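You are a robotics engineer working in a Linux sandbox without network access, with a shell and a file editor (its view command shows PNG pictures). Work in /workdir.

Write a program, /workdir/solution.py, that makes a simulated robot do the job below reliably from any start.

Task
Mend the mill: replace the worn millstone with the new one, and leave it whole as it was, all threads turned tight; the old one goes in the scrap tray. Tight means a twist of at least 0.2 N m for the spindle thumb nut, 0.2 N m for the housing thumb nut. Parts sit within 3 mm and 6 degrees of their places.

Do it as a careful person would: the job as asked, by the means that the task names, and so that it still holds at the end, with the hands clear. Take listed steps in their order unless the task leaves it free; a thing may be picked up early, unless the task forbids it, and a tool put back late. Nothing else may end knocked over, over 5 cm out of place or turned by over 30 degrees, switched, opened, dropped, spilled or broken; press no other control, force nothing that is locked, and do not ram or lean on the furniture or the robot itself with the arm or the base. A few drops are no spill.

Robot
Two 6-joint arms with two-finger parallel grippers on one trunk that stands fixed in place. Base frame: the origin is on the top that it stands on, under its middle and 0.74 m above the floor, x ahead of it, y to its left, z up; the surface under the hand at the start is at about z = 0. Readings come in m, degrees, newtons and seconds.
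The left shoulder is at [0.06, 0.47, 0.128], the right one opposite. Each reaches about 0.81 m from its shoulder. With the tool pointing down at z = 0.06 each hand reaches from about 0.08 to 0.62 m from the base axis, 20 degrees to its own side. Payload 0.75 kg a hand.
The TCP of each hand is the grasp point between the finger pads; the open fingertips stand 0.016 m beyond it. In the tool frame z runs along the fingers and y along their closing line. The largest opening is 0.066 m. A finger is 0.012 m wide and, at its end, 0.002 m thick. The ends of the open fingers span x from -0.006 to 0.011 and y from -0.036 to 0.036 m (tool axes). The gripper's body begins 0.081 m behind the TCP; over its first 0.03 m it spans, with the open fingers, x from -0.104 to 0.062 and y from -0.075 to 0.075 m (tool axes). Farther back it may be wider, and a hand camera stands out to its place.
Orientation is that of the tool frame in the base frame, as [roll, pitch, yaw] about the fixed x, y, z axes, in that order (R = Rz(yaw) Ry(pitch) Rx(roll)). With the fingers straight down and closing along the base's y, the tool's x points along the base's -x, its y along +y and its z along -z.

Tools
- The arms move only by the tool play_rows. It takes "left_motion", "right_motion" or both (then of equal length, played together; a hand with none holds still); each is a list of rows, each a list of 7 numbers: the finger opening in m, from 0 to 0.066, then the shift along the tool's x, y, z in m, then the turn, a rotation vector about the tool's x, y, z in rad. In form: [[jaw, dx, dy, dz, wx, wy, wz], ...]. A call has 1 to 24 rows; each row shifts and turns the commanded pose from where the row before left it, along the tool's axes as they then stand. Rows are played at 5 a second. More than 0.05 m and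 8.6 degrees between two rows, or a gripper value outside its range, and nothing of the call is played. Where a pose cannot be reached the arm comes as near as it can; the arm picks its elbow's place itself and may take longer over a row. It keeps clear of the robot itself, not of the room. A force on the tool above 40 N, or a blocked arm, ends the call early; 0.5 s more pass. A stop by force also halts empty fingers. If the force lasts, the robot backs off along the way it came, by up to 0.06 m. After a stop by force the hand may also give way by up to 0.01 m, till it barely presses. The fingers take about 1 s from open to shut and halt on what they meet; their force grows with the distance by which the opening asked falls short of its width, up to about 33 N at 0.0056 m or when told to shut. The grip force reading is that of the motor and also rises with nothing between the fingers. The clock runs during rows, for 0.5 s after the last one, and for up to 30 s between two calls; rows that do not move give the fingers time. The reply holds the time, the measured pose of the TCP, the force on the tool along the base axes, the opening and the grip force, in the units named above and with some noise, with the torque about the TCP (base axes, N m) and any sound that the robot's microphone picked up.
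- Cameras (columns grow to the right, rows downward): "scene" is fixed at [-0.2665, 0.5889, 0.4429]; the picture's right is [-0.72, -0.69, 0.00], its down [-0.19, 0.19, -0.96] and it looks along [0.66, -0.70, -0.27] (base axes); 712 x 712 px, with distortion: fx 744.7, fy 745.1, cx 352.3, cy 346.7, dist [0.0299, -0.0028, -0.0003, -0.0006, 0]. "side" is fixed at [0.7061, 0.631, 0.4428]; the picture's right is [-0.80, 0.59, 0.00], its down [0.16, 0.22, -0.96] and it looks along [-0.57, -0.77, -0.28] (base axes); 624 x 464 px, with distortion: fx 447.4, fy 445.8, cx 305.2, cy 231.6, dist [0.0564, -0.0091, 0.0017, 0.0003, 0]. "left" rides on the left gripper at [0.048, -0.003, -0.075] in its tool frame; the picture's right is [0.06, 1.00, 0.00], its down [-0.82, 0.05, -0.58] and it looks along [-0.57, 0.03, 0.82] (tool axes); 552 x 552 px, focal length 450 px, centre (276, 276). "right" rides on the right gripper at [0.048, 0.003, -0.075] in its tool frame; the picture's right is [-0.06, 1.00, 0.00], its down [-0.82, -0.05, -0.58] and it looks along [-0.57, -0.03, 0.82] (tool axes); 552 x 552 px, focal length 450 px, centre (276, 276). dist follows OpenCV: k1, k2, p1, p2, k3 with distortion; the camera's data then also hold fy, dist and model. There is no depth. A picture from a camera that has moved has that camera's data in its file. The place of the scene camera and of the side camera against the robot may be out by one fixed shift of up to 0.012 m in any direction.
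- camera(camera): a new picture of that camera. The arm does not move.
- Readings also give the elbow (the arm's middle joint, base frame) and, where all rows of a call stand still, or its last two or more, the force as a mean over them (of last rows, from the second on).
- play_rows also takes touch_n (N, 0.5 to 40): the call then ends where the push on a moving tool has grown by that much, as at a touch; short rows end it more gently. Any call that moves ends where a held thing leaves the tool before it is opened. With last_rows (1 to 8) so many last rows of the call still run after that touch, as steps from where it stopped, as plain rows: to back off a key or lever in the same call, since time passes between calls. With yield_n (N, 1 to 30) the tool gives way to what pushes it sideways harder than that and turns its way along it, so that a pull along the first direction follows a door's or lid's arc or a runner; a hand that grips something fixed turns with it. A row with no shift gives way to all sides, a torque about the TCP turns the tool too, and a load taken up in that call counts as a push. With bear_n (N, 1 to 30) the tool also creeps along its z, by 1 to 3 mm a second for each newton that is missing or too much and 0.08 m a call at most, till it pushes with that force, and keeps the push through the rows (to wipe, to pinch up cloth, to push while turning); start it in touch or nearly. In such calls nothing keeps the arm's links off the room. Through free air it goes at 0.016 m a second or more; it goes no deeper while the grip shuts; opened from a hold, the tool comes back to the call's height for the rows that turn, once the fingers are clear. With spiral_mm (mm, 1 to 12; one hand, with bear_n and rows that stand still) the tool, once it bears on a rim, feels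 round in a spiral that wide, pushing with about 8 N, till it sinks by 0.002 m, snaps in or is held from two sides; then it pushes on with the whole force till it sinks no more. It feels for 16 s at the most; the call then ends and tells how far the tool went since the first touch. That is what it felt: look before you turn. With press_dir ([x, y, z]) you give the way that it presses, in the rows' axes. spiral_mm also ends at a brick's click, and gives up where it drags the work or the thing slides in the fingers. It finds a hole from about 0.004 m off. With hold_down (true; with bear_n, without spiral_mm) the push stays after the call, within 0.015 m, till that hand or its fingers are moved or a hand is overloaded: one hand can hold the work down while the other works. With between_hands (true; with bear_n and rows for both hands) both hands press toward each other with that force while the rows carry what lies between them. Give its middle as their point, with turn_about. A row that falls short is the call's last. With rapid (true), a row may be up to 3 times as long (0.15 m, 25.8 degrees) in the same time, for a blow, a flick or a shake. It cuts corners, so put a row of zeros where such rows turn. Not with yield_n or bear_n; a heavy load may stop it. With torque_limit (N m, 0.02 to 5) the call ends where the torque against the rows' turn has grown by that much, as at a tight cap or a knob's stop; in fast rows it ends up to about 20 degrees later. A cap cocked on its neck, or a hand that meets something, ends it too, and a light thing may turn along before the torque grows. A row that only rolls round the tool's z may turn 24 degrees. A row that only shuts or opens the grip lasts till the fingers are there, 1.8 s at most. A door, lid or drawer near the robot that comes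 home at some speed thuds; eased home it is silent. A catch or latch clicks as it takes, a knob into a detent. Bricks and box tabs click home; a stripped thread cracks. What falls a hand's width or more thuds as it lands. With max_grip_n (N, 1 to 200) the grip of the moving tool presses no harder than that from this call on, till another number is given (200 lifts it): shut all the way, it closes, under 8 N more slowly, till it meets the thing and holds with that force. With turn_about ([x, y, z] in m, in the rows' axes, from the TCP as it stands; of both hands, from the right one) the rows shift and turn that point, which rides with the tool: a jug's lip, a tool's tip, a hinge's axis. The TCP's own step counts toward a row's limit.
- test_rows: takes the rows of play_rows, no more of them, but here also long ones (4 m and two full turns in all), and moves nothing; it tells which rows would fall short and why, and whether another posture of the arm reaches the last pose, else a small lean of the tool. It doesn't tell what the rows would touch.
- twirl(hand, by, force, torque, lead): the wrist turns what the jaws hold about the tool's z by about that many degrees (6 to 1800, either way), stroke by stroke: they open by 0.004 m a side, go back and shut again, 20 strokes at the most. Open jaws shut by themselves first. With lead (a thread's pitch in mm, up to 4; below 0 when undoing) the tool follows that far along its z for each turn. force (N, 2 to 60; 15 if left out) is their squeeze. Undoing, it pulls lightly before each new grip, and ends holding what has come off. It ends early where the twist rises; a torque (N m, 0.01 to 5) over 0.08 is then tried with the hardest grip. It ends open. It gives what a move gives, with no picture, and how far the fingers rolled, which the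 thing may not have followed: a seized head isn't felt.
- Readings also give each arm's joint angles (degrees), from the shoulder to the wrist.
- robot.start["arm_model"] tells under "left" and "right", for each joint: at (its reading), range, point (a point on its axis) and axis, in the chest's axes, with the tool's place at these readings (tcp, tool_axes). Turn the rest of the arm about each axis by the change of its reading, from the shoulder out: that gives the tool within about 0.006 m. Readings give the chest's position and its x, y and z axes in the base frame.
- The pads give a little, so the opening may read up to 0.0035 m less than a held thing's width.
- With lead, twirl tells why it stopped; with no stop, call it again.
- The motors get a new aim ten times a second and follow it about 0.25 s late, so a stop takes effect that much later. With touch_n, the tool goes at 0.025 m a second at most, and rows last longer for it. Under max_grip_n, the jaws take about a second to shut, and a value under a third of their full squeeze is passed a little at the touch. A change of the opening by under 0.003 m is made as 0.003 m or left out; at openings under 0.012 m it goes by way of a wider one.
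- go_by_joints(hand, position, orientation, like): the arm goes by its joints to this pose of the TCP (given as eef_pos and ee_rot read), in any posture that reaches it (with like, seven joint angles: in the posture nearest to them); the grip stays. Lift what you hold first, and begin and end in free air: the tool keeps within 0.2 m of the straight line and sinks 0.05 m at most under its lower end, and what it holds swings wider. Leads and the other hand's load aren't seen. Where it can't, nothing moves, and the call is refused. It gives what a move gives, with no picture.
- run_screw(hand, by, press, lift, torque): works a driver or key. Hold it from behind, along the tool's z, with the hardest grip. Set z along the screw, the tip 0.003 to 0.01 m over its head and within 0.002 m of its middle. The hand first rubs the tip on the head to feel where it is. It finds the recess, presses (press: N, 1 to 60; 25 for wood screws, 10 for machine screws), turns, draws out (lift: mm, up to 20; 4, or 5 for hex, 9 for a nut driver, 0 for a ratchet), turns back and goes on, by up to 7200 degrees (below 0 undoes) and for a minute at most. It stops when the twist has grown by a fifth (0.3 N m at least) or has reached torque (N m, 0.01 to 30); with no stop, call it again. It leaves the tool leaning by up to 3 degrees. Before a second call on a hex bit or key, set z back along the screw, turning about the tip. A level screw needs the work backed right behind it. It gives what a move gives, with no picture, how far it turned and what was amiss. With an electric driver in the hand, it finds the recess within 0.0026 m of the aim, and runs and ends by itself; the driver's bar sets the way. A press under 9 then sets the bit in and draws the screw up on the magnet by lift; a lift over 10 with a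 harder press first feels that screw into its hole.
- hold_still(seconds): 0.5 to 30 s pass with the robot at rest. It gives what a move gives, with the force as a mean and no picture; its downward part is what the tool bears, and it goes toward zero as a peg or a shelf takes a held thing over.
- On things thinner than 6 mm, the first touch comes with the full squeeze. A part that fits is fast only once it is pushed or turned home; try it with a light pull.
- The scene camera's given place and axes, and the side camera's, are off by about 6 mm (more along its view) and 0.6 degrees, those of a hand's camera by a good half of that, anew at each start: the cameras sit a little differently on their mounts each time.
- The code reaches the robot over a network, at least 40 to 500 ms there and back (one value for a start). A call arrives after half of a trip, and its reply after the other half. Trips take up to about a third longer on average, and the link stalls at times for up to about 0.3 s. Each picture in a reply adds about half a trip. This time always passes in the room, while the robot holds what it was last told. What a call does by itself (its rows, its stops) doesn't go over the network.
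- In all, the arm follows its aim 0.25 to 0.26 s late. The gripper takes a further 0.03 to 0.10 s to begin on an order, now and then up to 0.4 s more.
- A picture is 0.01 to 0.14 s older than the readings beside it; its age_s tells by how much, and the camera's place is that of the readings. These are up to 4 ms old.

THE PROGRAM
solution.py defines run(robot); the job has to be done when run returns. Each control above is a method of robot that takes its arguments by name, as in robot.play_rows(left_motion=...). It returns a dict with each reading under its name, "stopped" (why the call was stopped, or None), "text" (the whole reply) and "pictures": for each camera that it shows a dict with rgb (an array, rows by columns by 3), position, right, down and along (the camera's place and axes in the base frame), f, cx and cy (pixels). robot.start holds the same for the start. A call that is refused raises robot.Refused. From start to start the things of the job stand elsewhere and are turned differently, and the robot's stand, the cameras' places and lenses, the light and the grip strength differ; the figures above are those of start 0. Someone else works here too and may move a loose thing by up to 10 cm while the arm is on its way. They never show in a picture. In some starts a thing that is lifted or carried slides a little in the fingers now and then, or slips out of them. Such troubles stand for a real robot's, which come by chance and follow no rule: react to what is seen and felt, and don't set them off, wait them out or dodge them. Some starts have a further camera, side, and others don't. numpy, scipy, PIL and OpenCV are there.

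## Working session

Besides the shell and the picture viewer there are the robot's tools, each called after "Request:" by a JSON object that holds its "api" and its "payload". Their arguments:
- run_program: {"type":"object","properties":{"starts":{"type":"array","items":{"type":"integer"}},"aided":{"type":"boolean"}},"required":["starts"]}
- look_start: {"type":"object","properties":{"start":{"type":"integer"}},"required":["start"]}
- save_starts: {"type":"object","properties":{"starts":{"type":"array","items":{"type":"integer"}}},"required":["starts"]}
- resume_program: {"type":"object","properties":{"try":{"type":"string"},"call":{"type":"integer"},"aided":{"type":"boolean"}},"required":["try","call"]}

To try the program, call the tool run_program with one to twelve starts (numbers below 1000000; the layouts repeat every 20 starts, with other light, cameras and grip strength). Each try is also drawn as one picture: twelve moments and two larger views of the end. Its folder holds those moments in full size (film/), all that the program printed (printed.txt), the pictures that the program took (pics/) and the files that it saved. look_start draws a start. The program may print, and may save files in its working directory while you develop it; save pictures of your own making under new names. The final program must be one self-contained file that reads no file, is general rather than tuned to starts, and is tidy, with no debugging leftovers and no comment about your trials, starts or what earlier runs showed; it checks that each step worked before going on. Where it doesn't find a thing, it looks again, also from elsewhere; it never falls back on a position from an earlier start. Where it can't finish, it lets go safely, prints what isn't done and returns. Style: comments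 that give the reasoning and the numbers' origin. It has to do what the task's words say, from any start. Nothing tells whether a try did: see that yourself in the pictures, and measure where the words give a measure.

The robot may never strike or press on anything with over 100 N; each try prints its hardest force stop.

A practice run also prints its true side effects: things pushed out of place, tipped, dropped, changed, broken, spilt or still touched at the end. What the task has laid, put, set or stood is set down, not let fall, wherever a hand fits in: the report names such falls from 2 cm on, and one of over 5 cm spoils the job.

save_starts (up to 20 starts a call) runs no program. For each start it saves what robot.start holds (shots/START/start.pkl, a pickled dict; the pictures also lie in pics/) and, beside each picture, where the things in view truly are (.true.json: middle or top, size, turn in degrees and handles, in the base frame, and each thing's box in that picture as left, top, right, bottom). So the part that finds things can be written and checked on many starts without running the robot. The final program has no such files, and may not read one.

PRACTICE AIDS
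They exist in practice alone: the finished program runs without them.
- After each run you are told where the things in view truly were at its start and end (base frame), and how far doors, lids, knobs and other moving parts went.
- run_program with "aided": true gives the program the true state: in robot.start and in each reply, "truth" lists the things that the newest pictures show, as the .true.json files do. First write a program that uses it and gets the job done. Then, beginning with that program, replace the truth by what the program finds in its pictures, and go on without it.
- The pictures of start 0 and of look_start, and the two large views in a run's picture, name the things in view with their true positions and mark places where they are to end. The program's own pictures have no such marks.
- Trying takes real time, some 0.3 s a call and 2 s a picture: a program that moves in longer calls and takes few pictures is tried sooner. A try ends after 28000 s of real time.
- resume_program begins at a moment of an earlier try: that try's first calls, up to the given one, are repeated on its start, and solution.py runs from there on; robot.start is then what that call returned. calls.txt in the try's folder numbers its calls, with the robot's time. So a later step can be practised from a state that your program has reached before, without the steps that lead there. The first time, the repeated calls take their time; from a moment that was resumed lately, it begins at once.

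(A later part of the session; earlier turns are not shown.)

```bash
cd /workdir; cat dev/xd.py dev/x4.py dev/harness.py dev/build.py
```

```text
import sys,traceback
sys.path.insert(0,'/workdir/dev')
import harness
RB=[None]
def say(*a): RB[0].say(*a)
def err(T,U):
    d=gap(T,U); return np.r_[d[:3]*1e3,np.degrees(d[3:])]
def tr(key): return [(t['centre'],t['yaw'],t['tilt']) for t in RB[0].truth or [] if key and key in t['name']]
TN={'funnel':'funnel','housing nut':'housing thumb','housing':'stone housing','spindle nut':'spindle','worn stone':'worn','new stone':'new','scrap tray':'tray'}
def hook(cls,name,after):
    f=getattr(cls,name)
    def g(self,*a,**k):
        before=self.pose if cls is Arm else None
        r=f(self,*a,**k); after(self,before,r,*a,**k); return r
    setattr(cls,name,g)
def _go(a,before,r,*G,**k):
    extra=''
    if a.held is not None and a.held.seat is not None:
        d=err(a.pose@a.held.pose,a.held.seat)
        if np.abs(d[:2]).max()<12: extra=f'vs seat {np.round(d[:3],1)}'
    say('go',a.hand[0],np.round(G[-1][:3,3]*1e3),'err',np.round(err(a.pose,G[-1]),1),'F',a.reply[a.hand+'_contact_force'],a.opening,'L' if k.get('loaded') else '',extra,r or '')
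def _roll(a,before,r,to,**k):
    p=a.pose; say('roll',a.hand[0],to,k,'->',round(a.rolled,1),np.round(p[:3,3]*1e3,1),'F',a.reply[a.hand+'_contact_force'],'M',a.reply[a.hand+'_moment'],a.opening,a.reply[a.hand+'_finger_force'],r or '')
def _grip(a,before,r,o): say('grip',a.hand[0],o,r,a.reply[a.hand+'_finger_force'],np.round(err(a.pose,before),1))
hook(Arm,'go',_go); hook(Arm,'roll',_roll); hook(Arm,'grip',_grip)
_look=Bench.look
def look(B,a,*args,**k):
    p=a.pose; g=a.held.pose if a.held else None; t=a.held
    v=_look(B,a,*args,**k)
    say('look',a.hand[0],v.mill,np.round(err(a.pose,p),1),*((t.name,round(v.held,2),np.round(err(t.pose,g),1),'at',np.round(B.where(t)[:3,3]*1e3,1),'tilt',np.round(np.degrees(B.where(t)[:2,2]),1),tr(TN[t.name])) if t and t.pose is not None else ()))
    RB[0].state('bench',B); return v
Bench.look=look
def _sight(B,_,r,view,thing,*a,**k): say('sight',thing.name,np.round(r[0][:3,3]*1e3,1),round(np.degrees(heading(r[0])),1),round(r[1],2),tr(TN[thing.name]))
hook(Bench,'sight',_sight)
def begin(robot):
    RB[0]=harness.Rob(robot,globals()); return RB[0]
def restore(run,n,R):
    O=harness.load(run,n,R); B=Job.__new__(Job)
    S=harness.read(glob_one('005_start0'))[0][2]
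    class Fake: start=S
    Job.__init__(B,Fake); B.robot=R
    for k,v in O.__dict__.items():
        if isinstance(v,(np.ndarray,float,int,set)): setattr(B,k,v)
    m={id(o):t for o,t in zip(O.things,B.things)}
    for a,o in zip(B.arms,O.arms):
        a.__dict__.update(o.__dict__); a.held=m.get(id(o.held))
    for o in O.things:
        t=m[id(o)]; t.pose,t.seated=o.pose,o.seated; t.holder=getattr(B,o.holder.hand) if o.holder else None
        for k in('taken','tight','done'):
            if hasattr(o,k): setattr(t,k,getattr(o,k))
    return B
def glob_one(run):
    import glob; return glob.glob('/workdir/runs/'+run+'*')[0]
def upright(a,xy,z): return downward((*xy,z),facing(a.pose))
def screw(B,a,t,key):
    xy=t.seat[:2,3]
    B.release(a); t.pose=raised(t.seat,t.rest); z=t.seat[2,3]+t.rest+t.hold[1]-0.002
    for k in range(9):
        a.roll(-165,jaw=0.036)
        if k==0 or norm(a.pose[:2,3]-xy)>0.0025: a.go(upright(a,xy,z if k==0 else a.pose[2,3]),step=0.01)
        if k==0: a.grip(0); a.go(raised(a.pose,-0.002),loaded=True)
        s=a.roll(165,jaw=0,torque_limit=0.25,step=23.9)
        B.picture(a); say('truth',tr(key),tr('base'))
        if s: break
    for lim in (0.3,0.45):
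        a.roll(-60,jaw=0.036); s=a.roll(0,jaw=0,step=3,torque_limit=lim); B.picture(a); say('truth',tr(key),tr('base'))
    a.roll(0,jaw=0.04); t.seated=True; t.pose=t.seat; a.go(raised(a.pose,0.04)); B.look(a)
def run(robot):
    R=begin(robot)
    try:
        B=restore('008',208,R); a=B.left; o=B.right
        B.new.pose=frame((-0.136,0.126,BOARD)); B.tray.pose=frame((0.071,-0.229,BOARD))
        t=B.new; B.pick(a,t,a.bearing(t.pose[:3,3])); B.insert(a); B.release(a); t.seated=True; t.pose=t.seat; a.go(raised(a.pose,0.05)); B.look(a); say(tr('new'))
        t=B.spindle_nut; B.pick(a,t,a.bearing(t.pose[:3,3])); B.insert(a); B.look(a); screw(B,a,t,'spindle')
        t=B.housing; B.pick(a,t,heading(t.pose)-np.pi); t.pose=t.taken=t.pose@spin(np.pi); B.insert(a); B.release(a); t.seated=True; t.pose=t.seat; a.go(raised(a.pose,0.05)); B.look(a); say(tr('stone h'))
        t=B.nuts[0]; B.pick(a,t,a.bearing(t.pose[:3,3])); B.insert(a); B.look(a); screw(B,a,t,'housing th')
        t=B.funnel; B.pick(a,t,a.bearing(t.pose[:3,3])); B.insert(a); B.release(a); t.seated=True; t.pose=t.seat; a.go(raised(a.pose,0.05)); B.look(a); say(tr('funnel'))
    except Exception: traceback.print_exc()
"""Development only: logs calls, saves and restores the program's state."""
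import pickle,io,time,numpy as np,os
G={}
def _mk(name): return object.__new__(G[name])
class P(pickle.Pickler):
    def persistent_id(s,o): return 'robot' if isinstance(o,Rob) else None
    def reducer_override(s,o):
        n=type(o).__name__
        if n in G and G[n] is type(o) and not isinstance(o,(type,Exception)) and n in('Arm','Chain','Thing','Piece','Bench','Job'):
            return _mk,(n,),dict(o.__dict__)
        return NotImplemented
class U(pickle.Unpickler):
    def persistent_load(s,p): return s.robot
def dumps(o):
    b=io.BytesIO(); P(b).dump(o); return b.getvalue()
def loads(b,robot=None):
    u=U(io.BytesIO(b)); u.robot=robot; return u.load()
class Rob:
    def __init__(s,robot,g,n=0):
        G.update(g); s.r=robot; s.start=robot.start; s.Refused=robot.Refused; s.n=n; s.f=open('log.pkl','wb'); s.t=open('log.txt','w'); s.truth=robot.start.get('truth'); s.time=robot.start.get('time_s',0); s.t0=time.time()
        s.put('start',{k:v for k,v in robot.start.items()})
    def put(s,tag,o): pickle.dump((s.n,tag,o),s.f); s.f.flush()
    def say(s,*a):
        with np.printoptions(linewidth=220,suppress=True,precision=2): print(f'[{s.n} {s.time:.0f}s r{time.time()-s.t0:.0f}]',*a,file=s.t,flush=True)
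    def __getattr__(s,name):
        f=getattr(s.r,name)
        def call(**kw):
            s.n+=1
            r=f(**kw)
            s.time=r.get('time_s',s.time); s.truth=r.get('truth',s.truth)
            s.put(name,(kw,r))
            if name not in('play_rows','camera') or r.get('stopped') or any(k in kw for k in('bear_n','torque_limit','touch_n')):
                skip=('left_','right_','chest','time_s','left j','right j','truth')
                s.say(name,{k:v for k,v in kw.items() if 'motion' not in k},'|',' / '.join(l for l in r['text'].split('\n') if not l.startswith(skip))[:700])
            return r
        return call
    def snap(s,tag,o):
        open(f'snap_{s.n:04d}_{tag}.pkl','wb').write(dumps(o)); s.say('SNAP',tag)
    def state(s,tag,o): s.put(tag,dumps(o))
def read(d):
    out=[]
    with open(os.path.join(d,'log.pkl'),'rb') as f:
        while True:
            try: out.append(pickle.load(f))
            except EOFError: return out
def load(run,n,R):
    import glob
    d=glob.glob('/workdir/runs/'+run+'*')[0]
    st=[o for k,tag,o in read(d) if tag=='bench' and k==n]
    B=loads(st[-1] if st else open(glob.glob(d+f'/snap_{n:04d}_*')[0],'rb').read(),R)
    R.n=n
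    return B
import glob,sys
def text(): return ''.join(open(f).read() for f in sorted(glob.glob('/workdir/src/*.py')))
if __name__=='__main__':
    t=text()
    for f in sys.argv[1:]: t+='\n\n'+open(f).read()
    open('/workdir/solution.py','w').write(t.rstrip()+'\n')
    compile(t,'solution.py','exec')
```

Request:
{"api": "resume_program", "payload": {"try": "008_start0", "call": 208, "aided": true}}

```text
start 0: the program ran to its end; ended at 840 s after 151 calls; force stops 0; side effects: none; picture: runs/009_start0/film.png
truly, at the start (base frame, m): new millstone middle [0.179, 0.191, 0.024], turned -160.0 degrees; stone housing middle [0.315, 0.065, 0.13], turned -90.0 degrees; mill funnel middle [0.315, 0.065, 0.185], turned -90.0 degrees; spindle thumb nut middle [0.315, 0.065, 0.132], turned -90.0 degrees; housing thumb nut middle [0.315, 0.141, 0.115], turned -90.0 degrees; housing thumb nut middle [0.315, -0.011, 0.115], turned -90.0 degrees; scrap tray top [0.385, -0.165, 0.018], turned -90.0 degrees; flour mill base middle [0.304, 0.065, 0.075], turned -90.0 degrees; mill work board middle [0.325, 0.065, 0.007], turned -90.0 degrees; scrap tray middle [0.385, -0.165, 0.028], turned -90.0 degrees
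truly, at the end (base frame, m): new millstone middle [0.314, 0.064, 0.113], turned -151.0 degrees; stone housing middle [0.316, 0.065, 0.13], turned 90.0 degrees; mill funnel middle [0.315, 0.066, 0.185], turned -74.0 degrees; spindle thumb nut middle [0.315, 0.065, 0.132], turned -126.0 degrees; housing thumb nut middle [0.315, 0.141, 0.115], turned -133.0 degrees; housing thumb nut middle [0.276, -0.186, 0.024], turned -113.0 degrees; worn millstone middle [0.386, -0.164, 0.028], turned -115.0 degrees; scrap tray top [0.386, -0.164, 0.018], turned -90.0 degrees; flour mill base middle [0.303, 0.065, 0.075], turned -90.0 degrees; mill work board middle [0.325, 0.065, 0.007], turned -90.0 degrees; scrap tray middle [0.386, -0.164, 0.028], turned -90.0 degrees; mill leaflet middle [0.66, -0.06, 0.133], turned -95.0 degrees
```

```bash
cd /workdir; cat runs/009_start0/printed.txt | head -30; cut -c1-330 runs/009_start0/log.txt
```

```text
[209 500s r2] go l [-136.  126.   97.] err [-1.1 -0.7  1.2 -0.5  0.4 -0.3] F [-0.2, -1.9, -4.5] 0.066   
[210 500s r3] look l True [-0.3 -0.  -0.1  0.   0.1 -0. ]
[210 500s r3] sight new stone [-136.2  125.3   14.9] 1.2 0.97 [([0.179, 0.191, 0.024], -160.0, 0)]
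[211 502s r5] go l [-136.  125.   63.] err [ 0.8  0.  -1.  -0.1  0.  -0.3] F [0.3, 0.1, 3.1] 0.066   
[212 502s r6] look l True [-0.1 -0.  -0.1  0.   0.  -0. ]
[212 502s r6] sight new stone [-136.5  125.2   14.4] 2.2 0.97 [([0.179, 0.191, 0.024], -160.0, 0)]
[213 505s r8] go l [-136.  125.   34.] err [ 1.  -0.2 -1.3 -0.2 -0.  -0. ] F [1.5, -0.6, 2.0] 0.066   
[214 507s r12] grip l 0 0.0554 33.2 [-0.3  0.2 -0.4  0.1 -0.1  0. ]
[215 509s r15] go l [-136.  125.   53.] err [-0.5  1.8 -1.1  0.7  0.2 -0. ] F [1.1, 0.3, -5.8] 0.0554   
[216 513s r20] go l [  0.  -0. 194.] err [-1.2 -0.1  0.5  0.1  0.1  0. ] F [-6.1, 9.2, -4.6] 0.0554  vs seat [-1.2 -0.1 72.5] 
[217 513s r22] look l True [ 0.1  0.3  0.2  0.  -0.1 -0.1] new stone 0.87 [-0.5  0.1  0.1  0.2 -0.   0.1] at [ -0.7  -0.1 175.6] tilt [ 0.2 -0. ] [([0.314, 0.064, 0.185], -151.0, 0)]
[218 516s r24] go l [ -0.  -0. 166.] err [ 0.2 -0.4 -2.7 -0.1  0.1  0. ] F [4.0, -7.9, 0.8] 0.0554  vs seat [ 0.2 -0.4 41.3] 
[219 516s r26] look l True [ 0.2  0.4 -0.3 -0.  -0.1  0. ] new stone 0.87 [ 0.1 -0.  -0.   0.1  0.1 -0.2] at [  0.3  -0.1 144.1] tilt [0.2 0.1] [([0.315, 0.064, 0.154], -150.0, 0)]
[220 519s r28] go l [ -0.  -0. 158.] err [ 1.9  0.7  1.2  0.1 -0.1  0.4] F [5.1, -7.8, 0.9] 0.0554  vs seat [ 1.9  0.7 37.2] 
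[221 521s r31] go l [ -0.  -0. 149.] err [ 0.3  0.  -0.6 -0.  -0.2 -0. ] F [2.8, -4.8, 1.4] 0.0554 L vs seat [ 0.3  0.  26.9] 
[222 524s r35] go l [  0.  -0. 139.] err [-0.4 -0.4  1.3 -0.3  0.   0.1] F [1.8, 0.4, 2.7] 0.0554 L vs seat [-0.1 -0.4 18.2] 
[223 526s r40] go l [ -0.  -0. 130.] err [-0.2  0.   0.8  0.  -0.  -0. ] F [1.0, -0.2, 1.6] 0.0554 L vs seat [-0.2 -0.4  9. ] 
[224 528s r45] go l [ -0.  -0. 121.] err [-0.2 -0.2  1.3 -0.2 -0.  -0. ] F [1.2, 0.5, 3.4] 0.0554 L vs seat [-0.4 -0.6  0.3] 
[225 530s r47] grip l 0.066 0.066 0.1 [-0.2 -0.8 -0.4 -0.2 -0.   0. ]
[226 531s r49] go l [ -1.  -1. 172.] err [-1.3 -0.7  0.5 -0.1  0.1 -0.2] F [-0.4, -0.5, -3.5] 0.066   
[227 531s r50] look l True [ 0.2  0.   0.1 -0.1  0.1 -0. ]
[227 531s r50] [([0.314, 0.064, 0.113], -151.0, 0)]
[228 537s r54] go l [-41. 356.  93.] err [ 0.4  0.  -0.5  0.1 -0.2 -0.2] F [0.1, -0.6, 3.1] 0.0559   
[229 537s r56] look l False [ 0.2 -0.7  0.1  0.   0.1  0.1]
[229 537s r56] sight spindle nut [-39.7 358.9  12.2] -116.6 0.69 [([0.275, 0.423, 0.023], -64.0, 0)]
[230 540s r58] go l [-40. 359.  58.] err [-0.3 -1.7 -0.2 -0.4  0.  -0. ] F [-0.4, -1.1, 2.2] 0.0559   
[231 540s r59] look l False [ 0. -0.  0.  0.  0.  0.]
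[231 540s r59] sight spindle nut [-39.  358.5  12.7] -117.0 0.82 [([0.275, 0.423, 0.023], -64.0, 0)]
[232 543s r61] go l [-39. 359.  34.] err [-0.7  1.  -0.3  0.  -0.   0.5] F [0.6, 0.1, 3.1] 0.0559   
[233 544s r63] grip l 0 0.0252 33.4 [-1.   0.1 -1.2  0.1  0.3 -0.1]
[234 546s r67] go l [-41. 360.  52.] err [-0.4  0.2  0.6 -0.  -0.2  0.3] F [0.4, -0.7, -4.9] 0.0252   
[235 552s r74] go l [ -0.   1. 196.] err [-1.1  0.8  1.1  0.2  0.  -0.1] F [-5.4, 9.0, -4.4] 0.0252  vs seat [-1.2  0.9 53.1] 
[236 552s r76] look l True [ 0.3  0.6  0.4 -0.1  0.1 -0.1] spindle nut 0.62 [-0.6  0.2 -0.7 -0.  -0.3 -0. ] at [ -0.4   1.1 177.1] tilt [-0.1  0.2] [([0.314, 0.066, 0.188], -108.0, 1)]
[237 554s r79] go l [ -1.   1. 167.] err [-0.1 -0.6  0.9 -0.4 -0.2 -0.1] F [1.4, -0.3, 1.8] 0.0252  vs seat [-0.1 -0.7 24.9] 
[238 554s r80] look l True [ 0.2  0.3 -0.  -0.   0.1 -0. ] spindle nut 0.63 [-0.  -0.1  0.   0.1  0.1  0. ] at [  0.1  -0.5 147.9] tilt [-0.   0.4] [([0.314, 0.064, 0.158], -108.0, 1)]
[239 558s r84] go l [ -1.   1. 159.] err [-0.5 -0.7 -0.5 -0.   0.  -0.2] F [1.2, -0.4, 3.0] 0.0252  vs seat [-0.5 -0.8 15.5] 
[240 560s r88] go l [ -1.   1. 151.] err [ 1.1  0.  -1.2  0.  -0.3 -0.1] F [1.4, 1.7, 1.0] 0.0252 L vs seat [1.2 0.  6.3] 
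[241 560s r90] look l True [-0.1  0.1 -0.2 -0.1  0.1  0. ] spindle nut 0.75 [ 0.   0.   0.   0.1  0.2 -0. ] at [  1.    0.1 129.1] tilt [ 0.  -0.1] [([0.315, 0.065, 0.14], -108.0, 0)]
[242 562s r94] grip l 0.0383 0.0382 0.1 [-0.9  0.3 -0.7  0.1  0.3  0.4]
[243 565s r96] roll l -165 {'jaw': 0.036} -> -164.1 [ -1.5   0.  148.4] F [-0.6, 2.1, 1.4] M [0.01, -0.05, -0.06] 0.0354 0.1 
[244 567s r97] go l [  0.   0. 150.] err [-0.9 -1.4 -1.3 -0.3  0.1 -0.2] F [2.3, -6.2, 0.6] 0.0354   
[245 568s r100] grip l 0 0.0257 33.1 [ 0.4  0.6 -0.2  0.1  0.1  0.1]
[246 570s r103] go l [ -1.  -1. 146.] err [ 0.   0.   1.9 -0.2 -0.1  0. ] F [-0.3, -0.4, 2.8] 0.0257 L  
[247 574s r114] play_rows {'torque_limit': 0.25} | 
[247 574s r114] roll l 165 {'jaw': 0, 'torque_limit': 0.25, 'step': 23.9} -> 164.3 [ -0.1  -1.1 147.3] F [1.6, -4.9, 5.9] M [0.31, -0.07, 0.13] 0.0257 33.4 
[248 574s r116] truth [([0.315, 0.065, 0.138], -75.0, 0)] [([0.303, 0.065, 0.075], -90.0, 0)]
[249 579s r121] roll l -165 {'jaw': 0.036} -> -164.4 [ -0.8  -0.4 146.3] F [-1.2, 1.8, -0.2] M [-0.06, -0.05, -0.07] 0.0359 0.1 
[250 583s r131] play_rows {'torque_limit': 0.25} | 
[250 583s r131] roll l 165 {'jaw': 0, 'torque_limit': 0.25, 'step': 23.9} -> 164.0 [ -0.2  -0.8 145.5] F [1.1, -3.9, 1.1] M [0.25, -0.03, 0.12] 0.0257 32.7 
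[251 583s r133] truth [([0.315, 0.065, 0.137], -43.0, 0)] [([0.303, 0.065, 0.075], -90.0, 0)]
[252 588s r138] roll l -165 {'jaw': 0.036} -> -164.3 [ -0.9   0.2 145.4] F [-1.6, 1.2, -0.8] M [-0.08, 0.02, -0.06] 0.0356 0.1 
[253 593s r147] play_rows {'torque_limit': 0.25} | 
[253 593s r147] roll l 165 {'jaw': 0, 'torque_limit': 0.25, 'step': 23.9} -> 164.1 [ -0.4  -0.7 144.8] F [-1.7, 2.6, 0.7] M [0.04, -0.12, 0.13] 0.0255 32.8 
[254 593s r149] truth [([0.315, 0.065, 0.136], -10.0, 0)] [([0.303, 0.065, 0.075], -90.0, 0)]
[255 598s r154] roll l -165 {'jaw': 0.036} -> -164.2 [ -0.8  -0.1 144.8] F [-1.7, 2.1, -1.4] M [-0.05, 0.06, -0.08] 0.0356 0.2 
[256 602s r166] play_rows {'torque_limit': 0.25} | 
[256 602s r166] roll l 165 {'jaw': 0, 'torque_limit': 0.25, 'step': 23.9} -> 164.5 [ -0.6  -0.5 144.3] F [0.2, -1.9, 0.6] M [0.22, 0.04, 0.14] 0.0255 33.4 
[257 602s r168] truth [([0.315, 0.065, 0.135], 22.0, 0)] [([0.303, 0.065, 0.075], -90.0, 0)]
[258 607s r173] roll l -165 {'jaw': 0.036} -> -164.0 [ -1.1  -0.5 144.1] F [-0.3, 0.4, -1.6] M [0.0, -0.08, -0.12] 0.0364 0.1 
[259 611s r185] play_rows {'torque_limit': 0.25} | 
[259 611s r185] roll l 165 {'jaw': 0, 'torque_limit': 0.25, 'step': 23.9} -> 164.1 [ -0.2  -0.8 143.3] F [-3.6, 3.2, 0.2] M [-0.01, -0.1, 0.13] 0.0252 33.0 
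[260 611s r187] truth [([0.315, 0.065, 0.134], 56.0, 0)] [([0.303, 0.065, 0.075], -90.0, 0)]
[261 616s r193] roll l -165 {'jaw': 0.036} -> -164.5 [ -1.2   0.6 143.6] F [-0.3, 1.0, -1.3] M [0.05, 0.04, -0.07] 0.0361 0.0 
[262 620s r206] play_rows {'torque_limit': 0.25} | 
[262 620s r206] roll l 165 {'jaw': 0, 'torque_limit': 0.25, 'step': 23.9} -> 163.9 [ -1.4   0.4 143.1] F [-1.9, 2.2, -0.4] M [0.08, -0.11, 0.15] 0.0252 32.8 
[263 620s r208] truth [([0.315, 0.065, 0.133], 88.0, 0)] [([0.303, 0.065, 0.075], -90.0, 0)]
[264 625s r214] roll l -165 {'jaw': 0.036} -> -164.6 [ -1.7   0.1 143.1] F [0.0, 0.2, -0.1] M [0.07, 0.1, -0.1] 0.0361 0.1 
[265 629s r226] play_rows {'torque_limit': 0.25} | stopped in row 13 (left hand): the torque grew by the amount asked; the commanded pose is now the measured one
[265 629s r226] roll l 165 {'jaw': 0, 'torque_limit': 0.25, 'step': 23.9} -> 57.4 [  0.7  -0.1 142.7] F [-1.1, 2.0, 0.6] M [-0.11, -0.06, -0.15] 0.0252 33.0 stopped in row 13 (left hand): the torque grew by the amount asked; the commanded pose is now the measured one
[266 629s r228] truth [([0.315, 0.065, 0.132], -106.0, 0)] [([0.303, 0.065, 0.075], -90.0, 0)]
[267 632s r233] roll l -60 {'jaw': 0.036} -> -60.1 [ -1.   -0.2 142.6] F [0.6, -1.5, -0.1] M [0.1, -0.02, -0.1] 0.0361 0.1 
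[268 637s r244] play_rows {'torque_limit': 0.3} | stopped in row 8 (left hand): the torque grew by the amount asked; the commanded pose is now the measured one
[268 637s r244] roll l 0 {'jaw': 0, 'step': 3, 'torque_limit': 0.3} -> -45.0 [ -0.8   0.9 142.6] F [1.6, -1.7, 1.1] M [0.2, -0.09, -0.28] 0.0252 33.3 stopped in row 8 (left hand): the torque grew by the amount asked; the commanded pose is now the measured one
[269 637s r246] truth [([0.315, 0.065, 0.132], -120.0, 0)] [([0.303, 0.065, 0.075], -90.0, 0)]
[270 639s r251] roll l -60 {'jaw': 0.036} -> -60.2 [ -1.1   0.4 142.6] F [-0.2, -1.2, 1.1] M [0.01, 0.04, -0.08] 0.0361 0.1 
[271 648s r274] play_rows {'torque_limit': 0.45} | 
[271 648s r274] roll l 0 {'jaw': 0, 'step': 3, 'torque_limit': 0.45} -> -1.5 [ -3.1   7.4 142.6] F [-2.6, 6.2, 7.8] M [-0.1, -0.26, 0.22] 0.0234 32.8 
[272 648s r277] truth [([0.315, 0.065, 0.132], -126.0, 0)] [([0.303, 0.065, 0.075], -90.0, 0)]
[273 650s r281] roll l 0 {'jaw': 0.04} -> -0.8 [  1.3   4.  142.2] F [-2.8, 5.2, -1.5] M [0.07, 0.0, 0.05] 0.0403 0.1 
[274 652s r283] go l [  1.   4. 182.] err [-0.3  0.5 -3.7  0.4  0.2  1.1] F [1.3, -1.3, -3.9] 0.0403   
[275 652s r284] look l True [ 0.1 -0.2  0.1  0.1 -0.1  0. ]
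[276 657s r288] go l [ 66. 209. 137.] err [-0.8  0.5 -0.   0.1 -0.3  0.2] F [0.0, -1.2, 2.3] 0.066   
[277 657s r289] look l True [-0.6 -0.5  0.2 -0.1  0.  -0.1]
[277 657s r289] sight housing [ 66.5 209.6  13.6] 89.4 0.98 [([0.381, 0.274, 0.045], -1.0, 0)]
[278 660s r291] go l [ 67. 210. 104.] err [-1.3 -0.3 -0.1 -0.   0.3  0.1] F [-0.1, -1.2, 2.3] 0.066   
[279 660s r292] look l True [-0.1  0.2 -0.2  0.1 -0.  -0. ]
[279 660s r292] sight housing [ 66.3 209.9  13.8] 89.3 0.92 [([0.381, 0.274, 0.045], -1.0, 0)]
[280 663s r294] go l [ 66. 210.  72.] err [-0.1  0.5  0.3  0.2 -0.  -0.2] F [-0.8, -0.6, 2.6] 0.066   
[281 665s r300] grip l 0 0.0494 32.6 [ 0.   0.  -0.4 -0.  -0.  -0.1]
[282 667s r305] go l [ 66. 210.  92.] err [-1.6  1.3 -2.8  0.4  0.7 -0.1] F [0.8, -1.0, -7.7] 0.0494   
[283 673s r312] go l [ -0.   0. 217.] err [ 0.7  0.5 -0.3  0.2  0.1  0.4] F [-6.9, 11.4, -8.0] 0.0494  vs seat [ 0.6  0.7 59.7] 
[284 673s r314] look l False [-0.   0.  -0.2  0.1  0.   0.1] housing 0.84 [-0.2  0.2 -0.2  0.   0.3 -0. ] at [  0.8   1.  158.8] tilt [ 0.4 -0.3] [([0.316, 0.066, 0.19], 91.0, 1)]
[285 676s r317] go l [ -1.  -0. 189.] err [ 1.6 -0.9 -2.5  0.4 -0.2  0.1] F [7.3, -12.2, 0.5] 0.0494  vs seat [ 1.7 -0.5 29.5] 
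[286 676s r319] look l False [-0.  0. -0.  0.  0.  0.] housing 0.93 [ 0.1  0.  -0.  -0.   0.  -0. ] at [  1.7  -0.5 128.5] tilt [-0.1 -0.5] [([0.316, 0.064, 0.16], 90.0, 1)]
[287 679s r322] go l [ -1.  -0. 181.] err [-0.6 -1.2 -1.4 -0.3  0.  -0.2] F [6.4, -12.4, 0.6] 0.0494  vs seat [-0.7 -1.5 22.6] 
[288 681s r325] go l [ -1.  -0. 173.] err [-0.2  0.3  0.9 -0.2  0.  -0.1] F [5.1, -8.7, 0.2] 0.0494 L vs seat [-0.2  0.1 16.4] 
[289 683s r328] go l [ -1.   0. 163.] err [ 0.3  0.4 -2.3  0.  -0.   0.1] F [4.6, -8.1, -0.7] 0.0494 L vs seat [0.1 0.5 4.1] 
[290 685s r333] go l [ -1.   1. 154.] err [ 0.7 -0.1  2.6 -0.2 -0.3  0.1] F [4.1, -8.5, 7.9] 0.0494 L vs seat [ 1.2  0.3 -0.4] 
[291 687s r336] grip l 0.0624 0.0624 0.1 [-0.2  0.1 -1.1 -0.   0.1  0. ]
[292 689s r337] go l [ -0.   1. 206.] err [ 0.8  0.7  4.9 -0.2 -0.4  0. ] F [-0.8, 2.7, -0.5] 0.0624   
[293 689s r339] look l True [-0.4 -1.1  0.3  0.2 -0.1 -0.1]
[293 689s r339] [([0.316, 0.065, 0.13], 90.0, 0)]
[294 694s r343] go l [-41. 280.  94.] err [-0.3  0.  -1.5 -0.3  0.   0.3] F [1.3, -0.2, 2.5] 0.0564   
[295 694s r344] look l False [ 0.8  0.7 -0.3 -0.2  0.2  0.1]
[295 694s r344] sight housing nut [-39.2 278.3  11.3] -143.1 0.73 [([0.275, 0.344, 0.024], -83.0, 0), ([0.276, -0.186, 0.024], -113.0, 0)]
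[296 697s r346] go l [-39. 278.  59.] err [ 0.5 -0.2  0.1  0.1  0.  -0. ] F [1.2, 1.8, 2.6] 0.0564   
[297 697s r347] look l False [ 0.  0. -0. -0.  0.  0.]
[297 697s r347] sight housing nut [-39.2 278.7  11.7] -143.2 0.8 [([0.275, 0.344, 0.024], -83.0, 0), ([0.276, -0.186, 0.024], -113.0, 0)]
[298 700s r349] go l [-39. 279.  34.] err [-0.4  0.3 -0.1 -0.  -0.2  0.1] F [0.0, -0.3, 3.1] 0.0564   
[299 702s r352] grip l 0 0.0255 32.6 [-0.2  0.1 -0.7 -0.1 -0.1 -0.3]
[300 703s r355] go l [-40. 279.  53.] err [-0.6 -0.   1.9 -0.3 -0.2 -0. ] F [0.2, -0.7, -5.7] 0.0255   
[301 707s r360] go l [ -0.  76. 181.] err [0.3 0.9 0.1 0.1 0.2 0.1] F [-5.1, 6.5, -2.4] 0.0255  vs seat [ 0.3  1.  54.1] 
[302 707s r361] look l True [ 0.2 -0.1 -0.   0.  -0.1 -0. ] housing nut 0.6 [-0.6  0.2 -0.9  0.1 -0.1 -0.1] at [  1.   76.5 159.9] tilt [0.1 0. ] [([0.315, 0.143, 0.172], -104.0, 0), ([0.276, -0.186, 0.024], -113.0, 0)]
[303 710s r364] go l [ -1.  77. 152.] err [ 0.3 -0.7  0.7 -0.2 -0.3 -0.2] F [1.1, -0.1, 3.0] 0.0255  vs seat [ 0.4 -0.8 26.7] 
[304 710s r366] look l True [-0.2  0.   0.1 -0.  -0.1  0.1] housing nut 0.64 [ 0.1 -0.  -0.1 -0.   0.2  0. ] at [  0.1  75.3 131.9] tilt [-0.3  0.1] [([0.314, 0.141, 0.144], -105.0, 0), ([0.276, -0.186, 0.024], -113.0, 0)]
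[305 714s r369] go l [ -1.  77. 144.] err [-0.7 -1.1  0.1 -0.2  0.   0.1] F [-1.4, -0.8, 2.7] 0.0255  vs seat [-0.7 -1.2 18.1] 
[306 716s r373] go l [ -1.  77. 135.] err [ 0.6 -0.6 -0.  -0.2  0.1 -0.3] F [-0.3, -0.7, 2.4] 0.0255 L vs seat [ 0.6 -0.6  9.5] 
[307 718s r378] go l [ -0.  76. 129.] err [ 0.1 -0.4  1.3  0.  -0.   0. ] F [0.7, -2.2, 7.0] 0.0255 L vs seat [ 0.7 -1.   4.3] 
[308 718s r380] look l True [-0.  -0.2  0.  -0.  -0.   0. ] housing nut 0.64 [ 0.   0.  -0.1 -0.1 -0.   0. ] at [  0.7  74.9 109.4] tilt [-0.   0.1] [([0.315, 0.141, 0.121], -104.0, 0), ([0.276, -0.186, 0.024], -113.0, 0)]
[309 720s r384] grip l 0.0383 0.0385 0.1 [-0.1  0.1 -1.5  0.1  0.1 -0.5]
[310 723s r386] roll l -165 {'jaw': 0.036} -> -164.3 [  0.9  76.4 127.4] F [0.1, -3.0, 2.2] M [0.08, 0.05, -0.11] 0.0354 0.1 
[311 725s r388] go l [  0.  76. 131.] err [ 1.   0.9 -0.7  0.3  0.3  0.3] F [0.4, -0.3, -4.4] 0.0354   
[312 726s r390] grip l 0 0.0257 33.4 [-1.  -0.5  0.2 -0.   0.1 -0. ]
[313 728s r395] go l [ -0.  76. 128.] err [ 0.  -0.1  1.9 -0.2 -0.2  0. ] F [2.0, -3.3, 7.0] 0.0257 L  
[314 733s r409] play_rows {'torque_limit': 0.25} | 
[314 733s r409] roll l 165 {'jaw': 0, 'torque_limit': 0.25, 'step': 23.9} -> 164.5 [ -0.6  76.2 129.5] F [0.6, -2.3, 2.7] M [0.02, 0.13, 0.12] 0.0257 32.6 
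[315 733s r411] truth [([0.315, 0.141, 0.12], -74.0, 0), ([0.276, -0.186, 0.024], -113.0, 0)] [([0.303, 0.065, 0.075], -90.0, 0)]
[316 738s r417] roll l -165 {'jaw': 0.036} -> -164.0 [ -0.2  76.2 129.3] F [0.6, 1.3, -0.1] M [-0.08, -0.01, -0.1] 0.0359 0.2 
[317 742s r428] play_rows {'torque_limit': 0.25} | 
[317 742s r428] roll l 165 {'jaw': 0, 'torque_limit': 0.25, 'step': 23.9} -> 164.3 [ -0.2  76.  128.4] F [-1.6, 0.8, -0.9] M [-0.2, 0.06, 0.12] 0.0257 32.9 
[318 742s r429] truth [([0.315, 0.141, 0.119], -43.0, 0), ([0.276, -0.186, 0.024], -113.0, 0)] [([0.303, 0.065, 0.075], -90.0, 0)]
[319 747s r435] roll l -165 {'jaw': 0.036} -> -164.1 [ -0.2  75.9 128.3] F [2.1, -2.1, 1.3] M [0.09, 0.03, -0.09] 0.0359 0.0 
[320 751s r447] play_rows {'torque_limit': 0.25} | 
[320 751s r447] roll l 165 {'jaw': 0, 'torque_limit': 0.25, 'step': 23.9} -> 164.5 [ -0.3  76.1 127. ] F [-0.7, 1.4, -0.2] M [-0.15, -0.13, 0.06] 0.0257 32.6 
[321 751s r449] truth [([0.315, 0.141, 0.118], -13.0, 0), ([0.276, -0.186, 0.024], -113.0, 0)] [([0.303, 0.065, 0.075], -90.0, 0)]
[322 756s r454] roll l -165 {'jaw': 0.036} -> -164.0 [ -0.8  76.3 127.4] F [-0.1, 0.7, -0.3] M [-0.05, -0.03, -0.07] 0.0356 0.1 
[323 761s r465] play_rows {'torque_limit': 0.25} | 
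[323 761s r465] roll l 165 {'jaw': 0, 'torque_limit': 0.25, 'step': 23.9} -> 164.2 [ -0.2  75.8 126. ] F [-1.4, -1.1, -0.6] M [-0.15, -0.13, 0.14] 0.0257 32.7 
[324 761s r467] truth [([0.315, 0.141, 0.117], 18.0, 0), ([0.276, -0.186, 0.024], -113.0, 0)] [([0.303, 0.065, 0.075], -90.0, 0)]
[325 766s r472] roll l -165 {'jaw': 0.036} -> -164.0 [ -1.1  76.3 126.1] F [1.1, 0.2, 0.4] M [-0.09, -0.03, -0.06] 0.0356 0.1 
[326 772s r489] play_rows {'torque_limit': 0.25} | 
[326 772s r489] roll l 165 {'jaw': 0, 'torque_limit': 0.25, 'step': 23.9} -> 164.5 [ -1.1  76.7 125.3] F [-1.7, 1.1, 0.0] M [-0.17, -0.04, 0.14] 0.0257 33.2 
[327 772s r491] truth [([0.315, 0.141, 0.116], 48.0, 0), ([0.276, -0.186, 0.024], -113.0, 0)] [([0.303, 0.065, 0.075], -90.0, 0)]
[328 777s r497] roll l -165 {'jaw': 0.036} -> -164.0 [ -1.6  77.2 125.3] F [-0.9, 0.6, -1.6] M [-0.11, 0.0, -0.09] 0.0356 0.1 
[329 781s r510] play_rows {'torque_limit': 0.25} | 
[329 781s r510] roll l 165 {'jaw': 0, 'torque_limit': 0.25, 'step': 23.9} -> 164.3 [ -1.3  76.9 124.5] F [-1.5, 2.7, -1.0] M [0.08, -0.1, 0.17] 0.0257 33.3 
[330 781s r512] truth [([0.315, 0.141, 0.116], 81.0, 0), ([0.276, -0.186, 0.024], -113.0, 0)] [([0.303, 0.065, 0.075], -90.0, 0)]
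[331 786s r518] roll l -165 {'jaw': 0.036} -> -163.9 [ -1.8  76.3 124.4] F [0.1, -0.2, -1.2] M [0.02, -0.08, -0.12] 0.0356 0.0 
[332 790s r528] play_rows {'torque_limit': 0.25} | stopped in row 12 (left hand): the torque grew by the amount asked; the commanded pose is now the measured one
[332 790s r528] roll l 165 {'jaw': 0, 'torque_limit': 0.25, 'step': 23.9} -> 59.9 [  1.2  78.4 124.2] F [0.9, 1.3, 0.2] M [0.15, 0.01, -0.49] 0.0255 32.5 stopped in row 12 (left hand): the torque grew by the amount asked; the commanded pose is now the measured one
[333 790s r530] truth [([0.315, 0.141, 0.115], -133.0, 0), ([0.276, -0.186, 0.024], -113.0, 0)] [([0.303, 0.065, 0.075], -90.0, 0)]
[334 793s r535] roll l -60 {'jaw': 0.036} -> -60.6 [  1.4  76.6 124.2] F [0.5, -1.3, 0.3] M [-0.05, -0.1, -0.12] 0.0361 0.1 
[335 796s r540] play_rows {'torque_limit': 0.3} | stopped in row 4 (left hand): the torque grew by the amount asked; the commanded pose is now the measured one
[335 796s r540] roll l 0 {'jaw': 0, 'step': 3, 'torque_limit': 0.3} -> -57.7 [  0.4  75.6 124.4] F [1.4, -0.8, 2.0] M [0.02, 0.14, -0.35] 0.0252 33.1 stopped in row 4 (left hand): the torque grew by the amount asked; the commanded pose is now the measured one
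[336 796s r543] truth [([0.315, 0.141, 0.115], -133.0, 0), ([0.276, -0.186, 0.024], -113.0, 0)] [([0.303, 0.065, 0.075], -90.0, 0)]
[337 798s r547] roll l -60 {'jaw': 0.036} -> -60.5 [  0.4  75.6 124.4] F [0.0, 2.2, -0.6] M [-0.13, -0.01, -0.1] 0.0361 0.1 
[338 800s r552] play_rows {'torque_limit': 0.45} | stopped in row 4 (left hand): the torque grew by the amount asked; the commanded pose is now the measured one
[338 800s r552] roll l 0 {'jaw': 0, 'step': 3, 'torque_limit': 0.45} -> -54.3 [ -0.4  75.7 124.3] F [0.4, -0.6, 1.8] M [-0.05, 0.15, -0.22] 0.0252 32.7 stopped in row 4 (left hand): the torque grew by the amount asked; the commanded pose is now the measured one
[339 800s r555] truth [([0.315, 0.141, 0.115], -133.0, 0), ([0.276, -0.186, 0.024], -113.0, 0)] [([0.303, 0.065, 0.075], -90.0, 0)]
[340 803s r560] roll l 0 {'jaw': 0.04} -> -1.2 [ -0.5  75.3 124.3] F [-0.1, -1.0, 1.2] M [0.11, 0.01, 0.05] 0.0403 0.0 
[341 805s r561] go l [ -1.  75. 164.] err [-0.4  1.  -1.7  0.4  0.1 -0.1] F [0.0, -1.6, -3.9] 0.0403   
[342 805s r562] look l True [ 0.   0.2 -0.1 -0.  -0.   0. ]
[343 810s r566] go l [ 82. 301. 146.] err [-2.1  1.  -0.8  0.1 -0.2  1. ] F [0.3, -0.5, 2.8] 0.0343   
[344 810s r567] look l False [-0.   0.  -0.  -0.1  0.2 -0. ]
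[344 810s r567] sight funnel [ 89.2 351.1  11.9] 54.9 0.6 [([0.404, 0.416, 0.05], -28.0, 0)]
[345 812s r569] go l [ 81. 303. 112.] err [-1.4 -0.2 -0.7 -0.1  0.1  0. ] F [0.2, -0.7, 3.5] 0.0343   
[346 812s r570] look l False [-0.  0. -0. -0.  0. -0.]
[346 812s r570] sight funnel [ 89.3 351.   13.4] 53.8 0.65 [([0.404, 0.416, 0.05], -28.0, 0)]
[347 815s r572] go l [ 81. 303.  84.] err [-0.3  0.5 -0.2  0.  -0.2 -0. ] F [0.5, -0.8, 3.8] 0.0343   
[348 817s r574] grip l 0 0.0008 32.4 [-1.4  0.4 -1.8  0.2  0.7 -0. ]
[349 819s r578] go l [ 79. 304. 102.] err [-1.   0.4 -0.9  0.2  0.5 -0. ] F [1.0, -1.1, -5.0] 0.0008   
[350 824s r585] go l [-41. -25. 272.] err [2.3 1.1 1.3 0.1 0.  0.4] F [-5.8, 12.8, -8.9] 0.0008  vs seat [ 2.1  1.5 53.3] 
[351 824s r587] look l True [-0.3 -0.1 -0.  -0.   0.1  0. ] funnel 0.6 [ 0.6  0.2 -0.7 -0.1 -0.9 -1.2] at [  1.6   2.  202.9] tilt [-0.5  0.7] [([0.316, 0.067, 0.24], -73.0, 1)]
[352 828s r590] go l [-40. -26. 243.] err [ 0.5 -1.6 -1.9 -0.2  0.  -0.2] F [7.6, -13.6, 6.1] 0.0008  vs seat [ 0.6 -1.9 22.1] 
[353 828s r591] look l True [-0.4  0.  -0.1  0.   0.1  0. ] funnel 0.68 [ 0.4 -0.4 -0.5  0.1  0.3 -0.1] at [ -0.5  -1.8 171.4] tilt [ 0.3 -0. ] [([0.315, 0.063, 0.208], -74.0, 0)]
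[354 831s r594] go l [-40. -26. 235.] err [ 0.2 -1.1 -0.6 -0.1  0.1 -0.1] F [7.0, -13.4, 5.2] 0.0008  vs seat [ 0.1 -1.3 15.2] 
[355 833s r598] go l [-40. -26. 226.] err [-0.   0.6  0.3  0.  -0.   0.4] F [6.6, -11.1, 3.9] 0.0008 L vs seat [-0.1  0.9  7.9] 
[356 836s r604] go l [-40. -26. 216.] err [-0.1  0.3  0.9 -0.2 -0.1 -0. ] F [4.2, -8.4, 1.6] 0.0008 L vs seat [-0.1  1.  -1.3] 
[357 837s r606] grip l 0.016 0.0159 0.0 [ 0.2  0.1 -0.   0.1 -0.1  0. ]
[358 839s r608] go l [-40. -25. 267.] err [-0.5  1.7  2.4 -0.2 -0.2  0.3] F [-4.2, 13.3, -7.6] 0.0159   
[359 839s r609] look l True [ 0.3 -1.   0.4  0.1 -0.1 -0. ]
[359 839s r609] [([0.315, 0.066, 0.185], -74.0, 0)]
```

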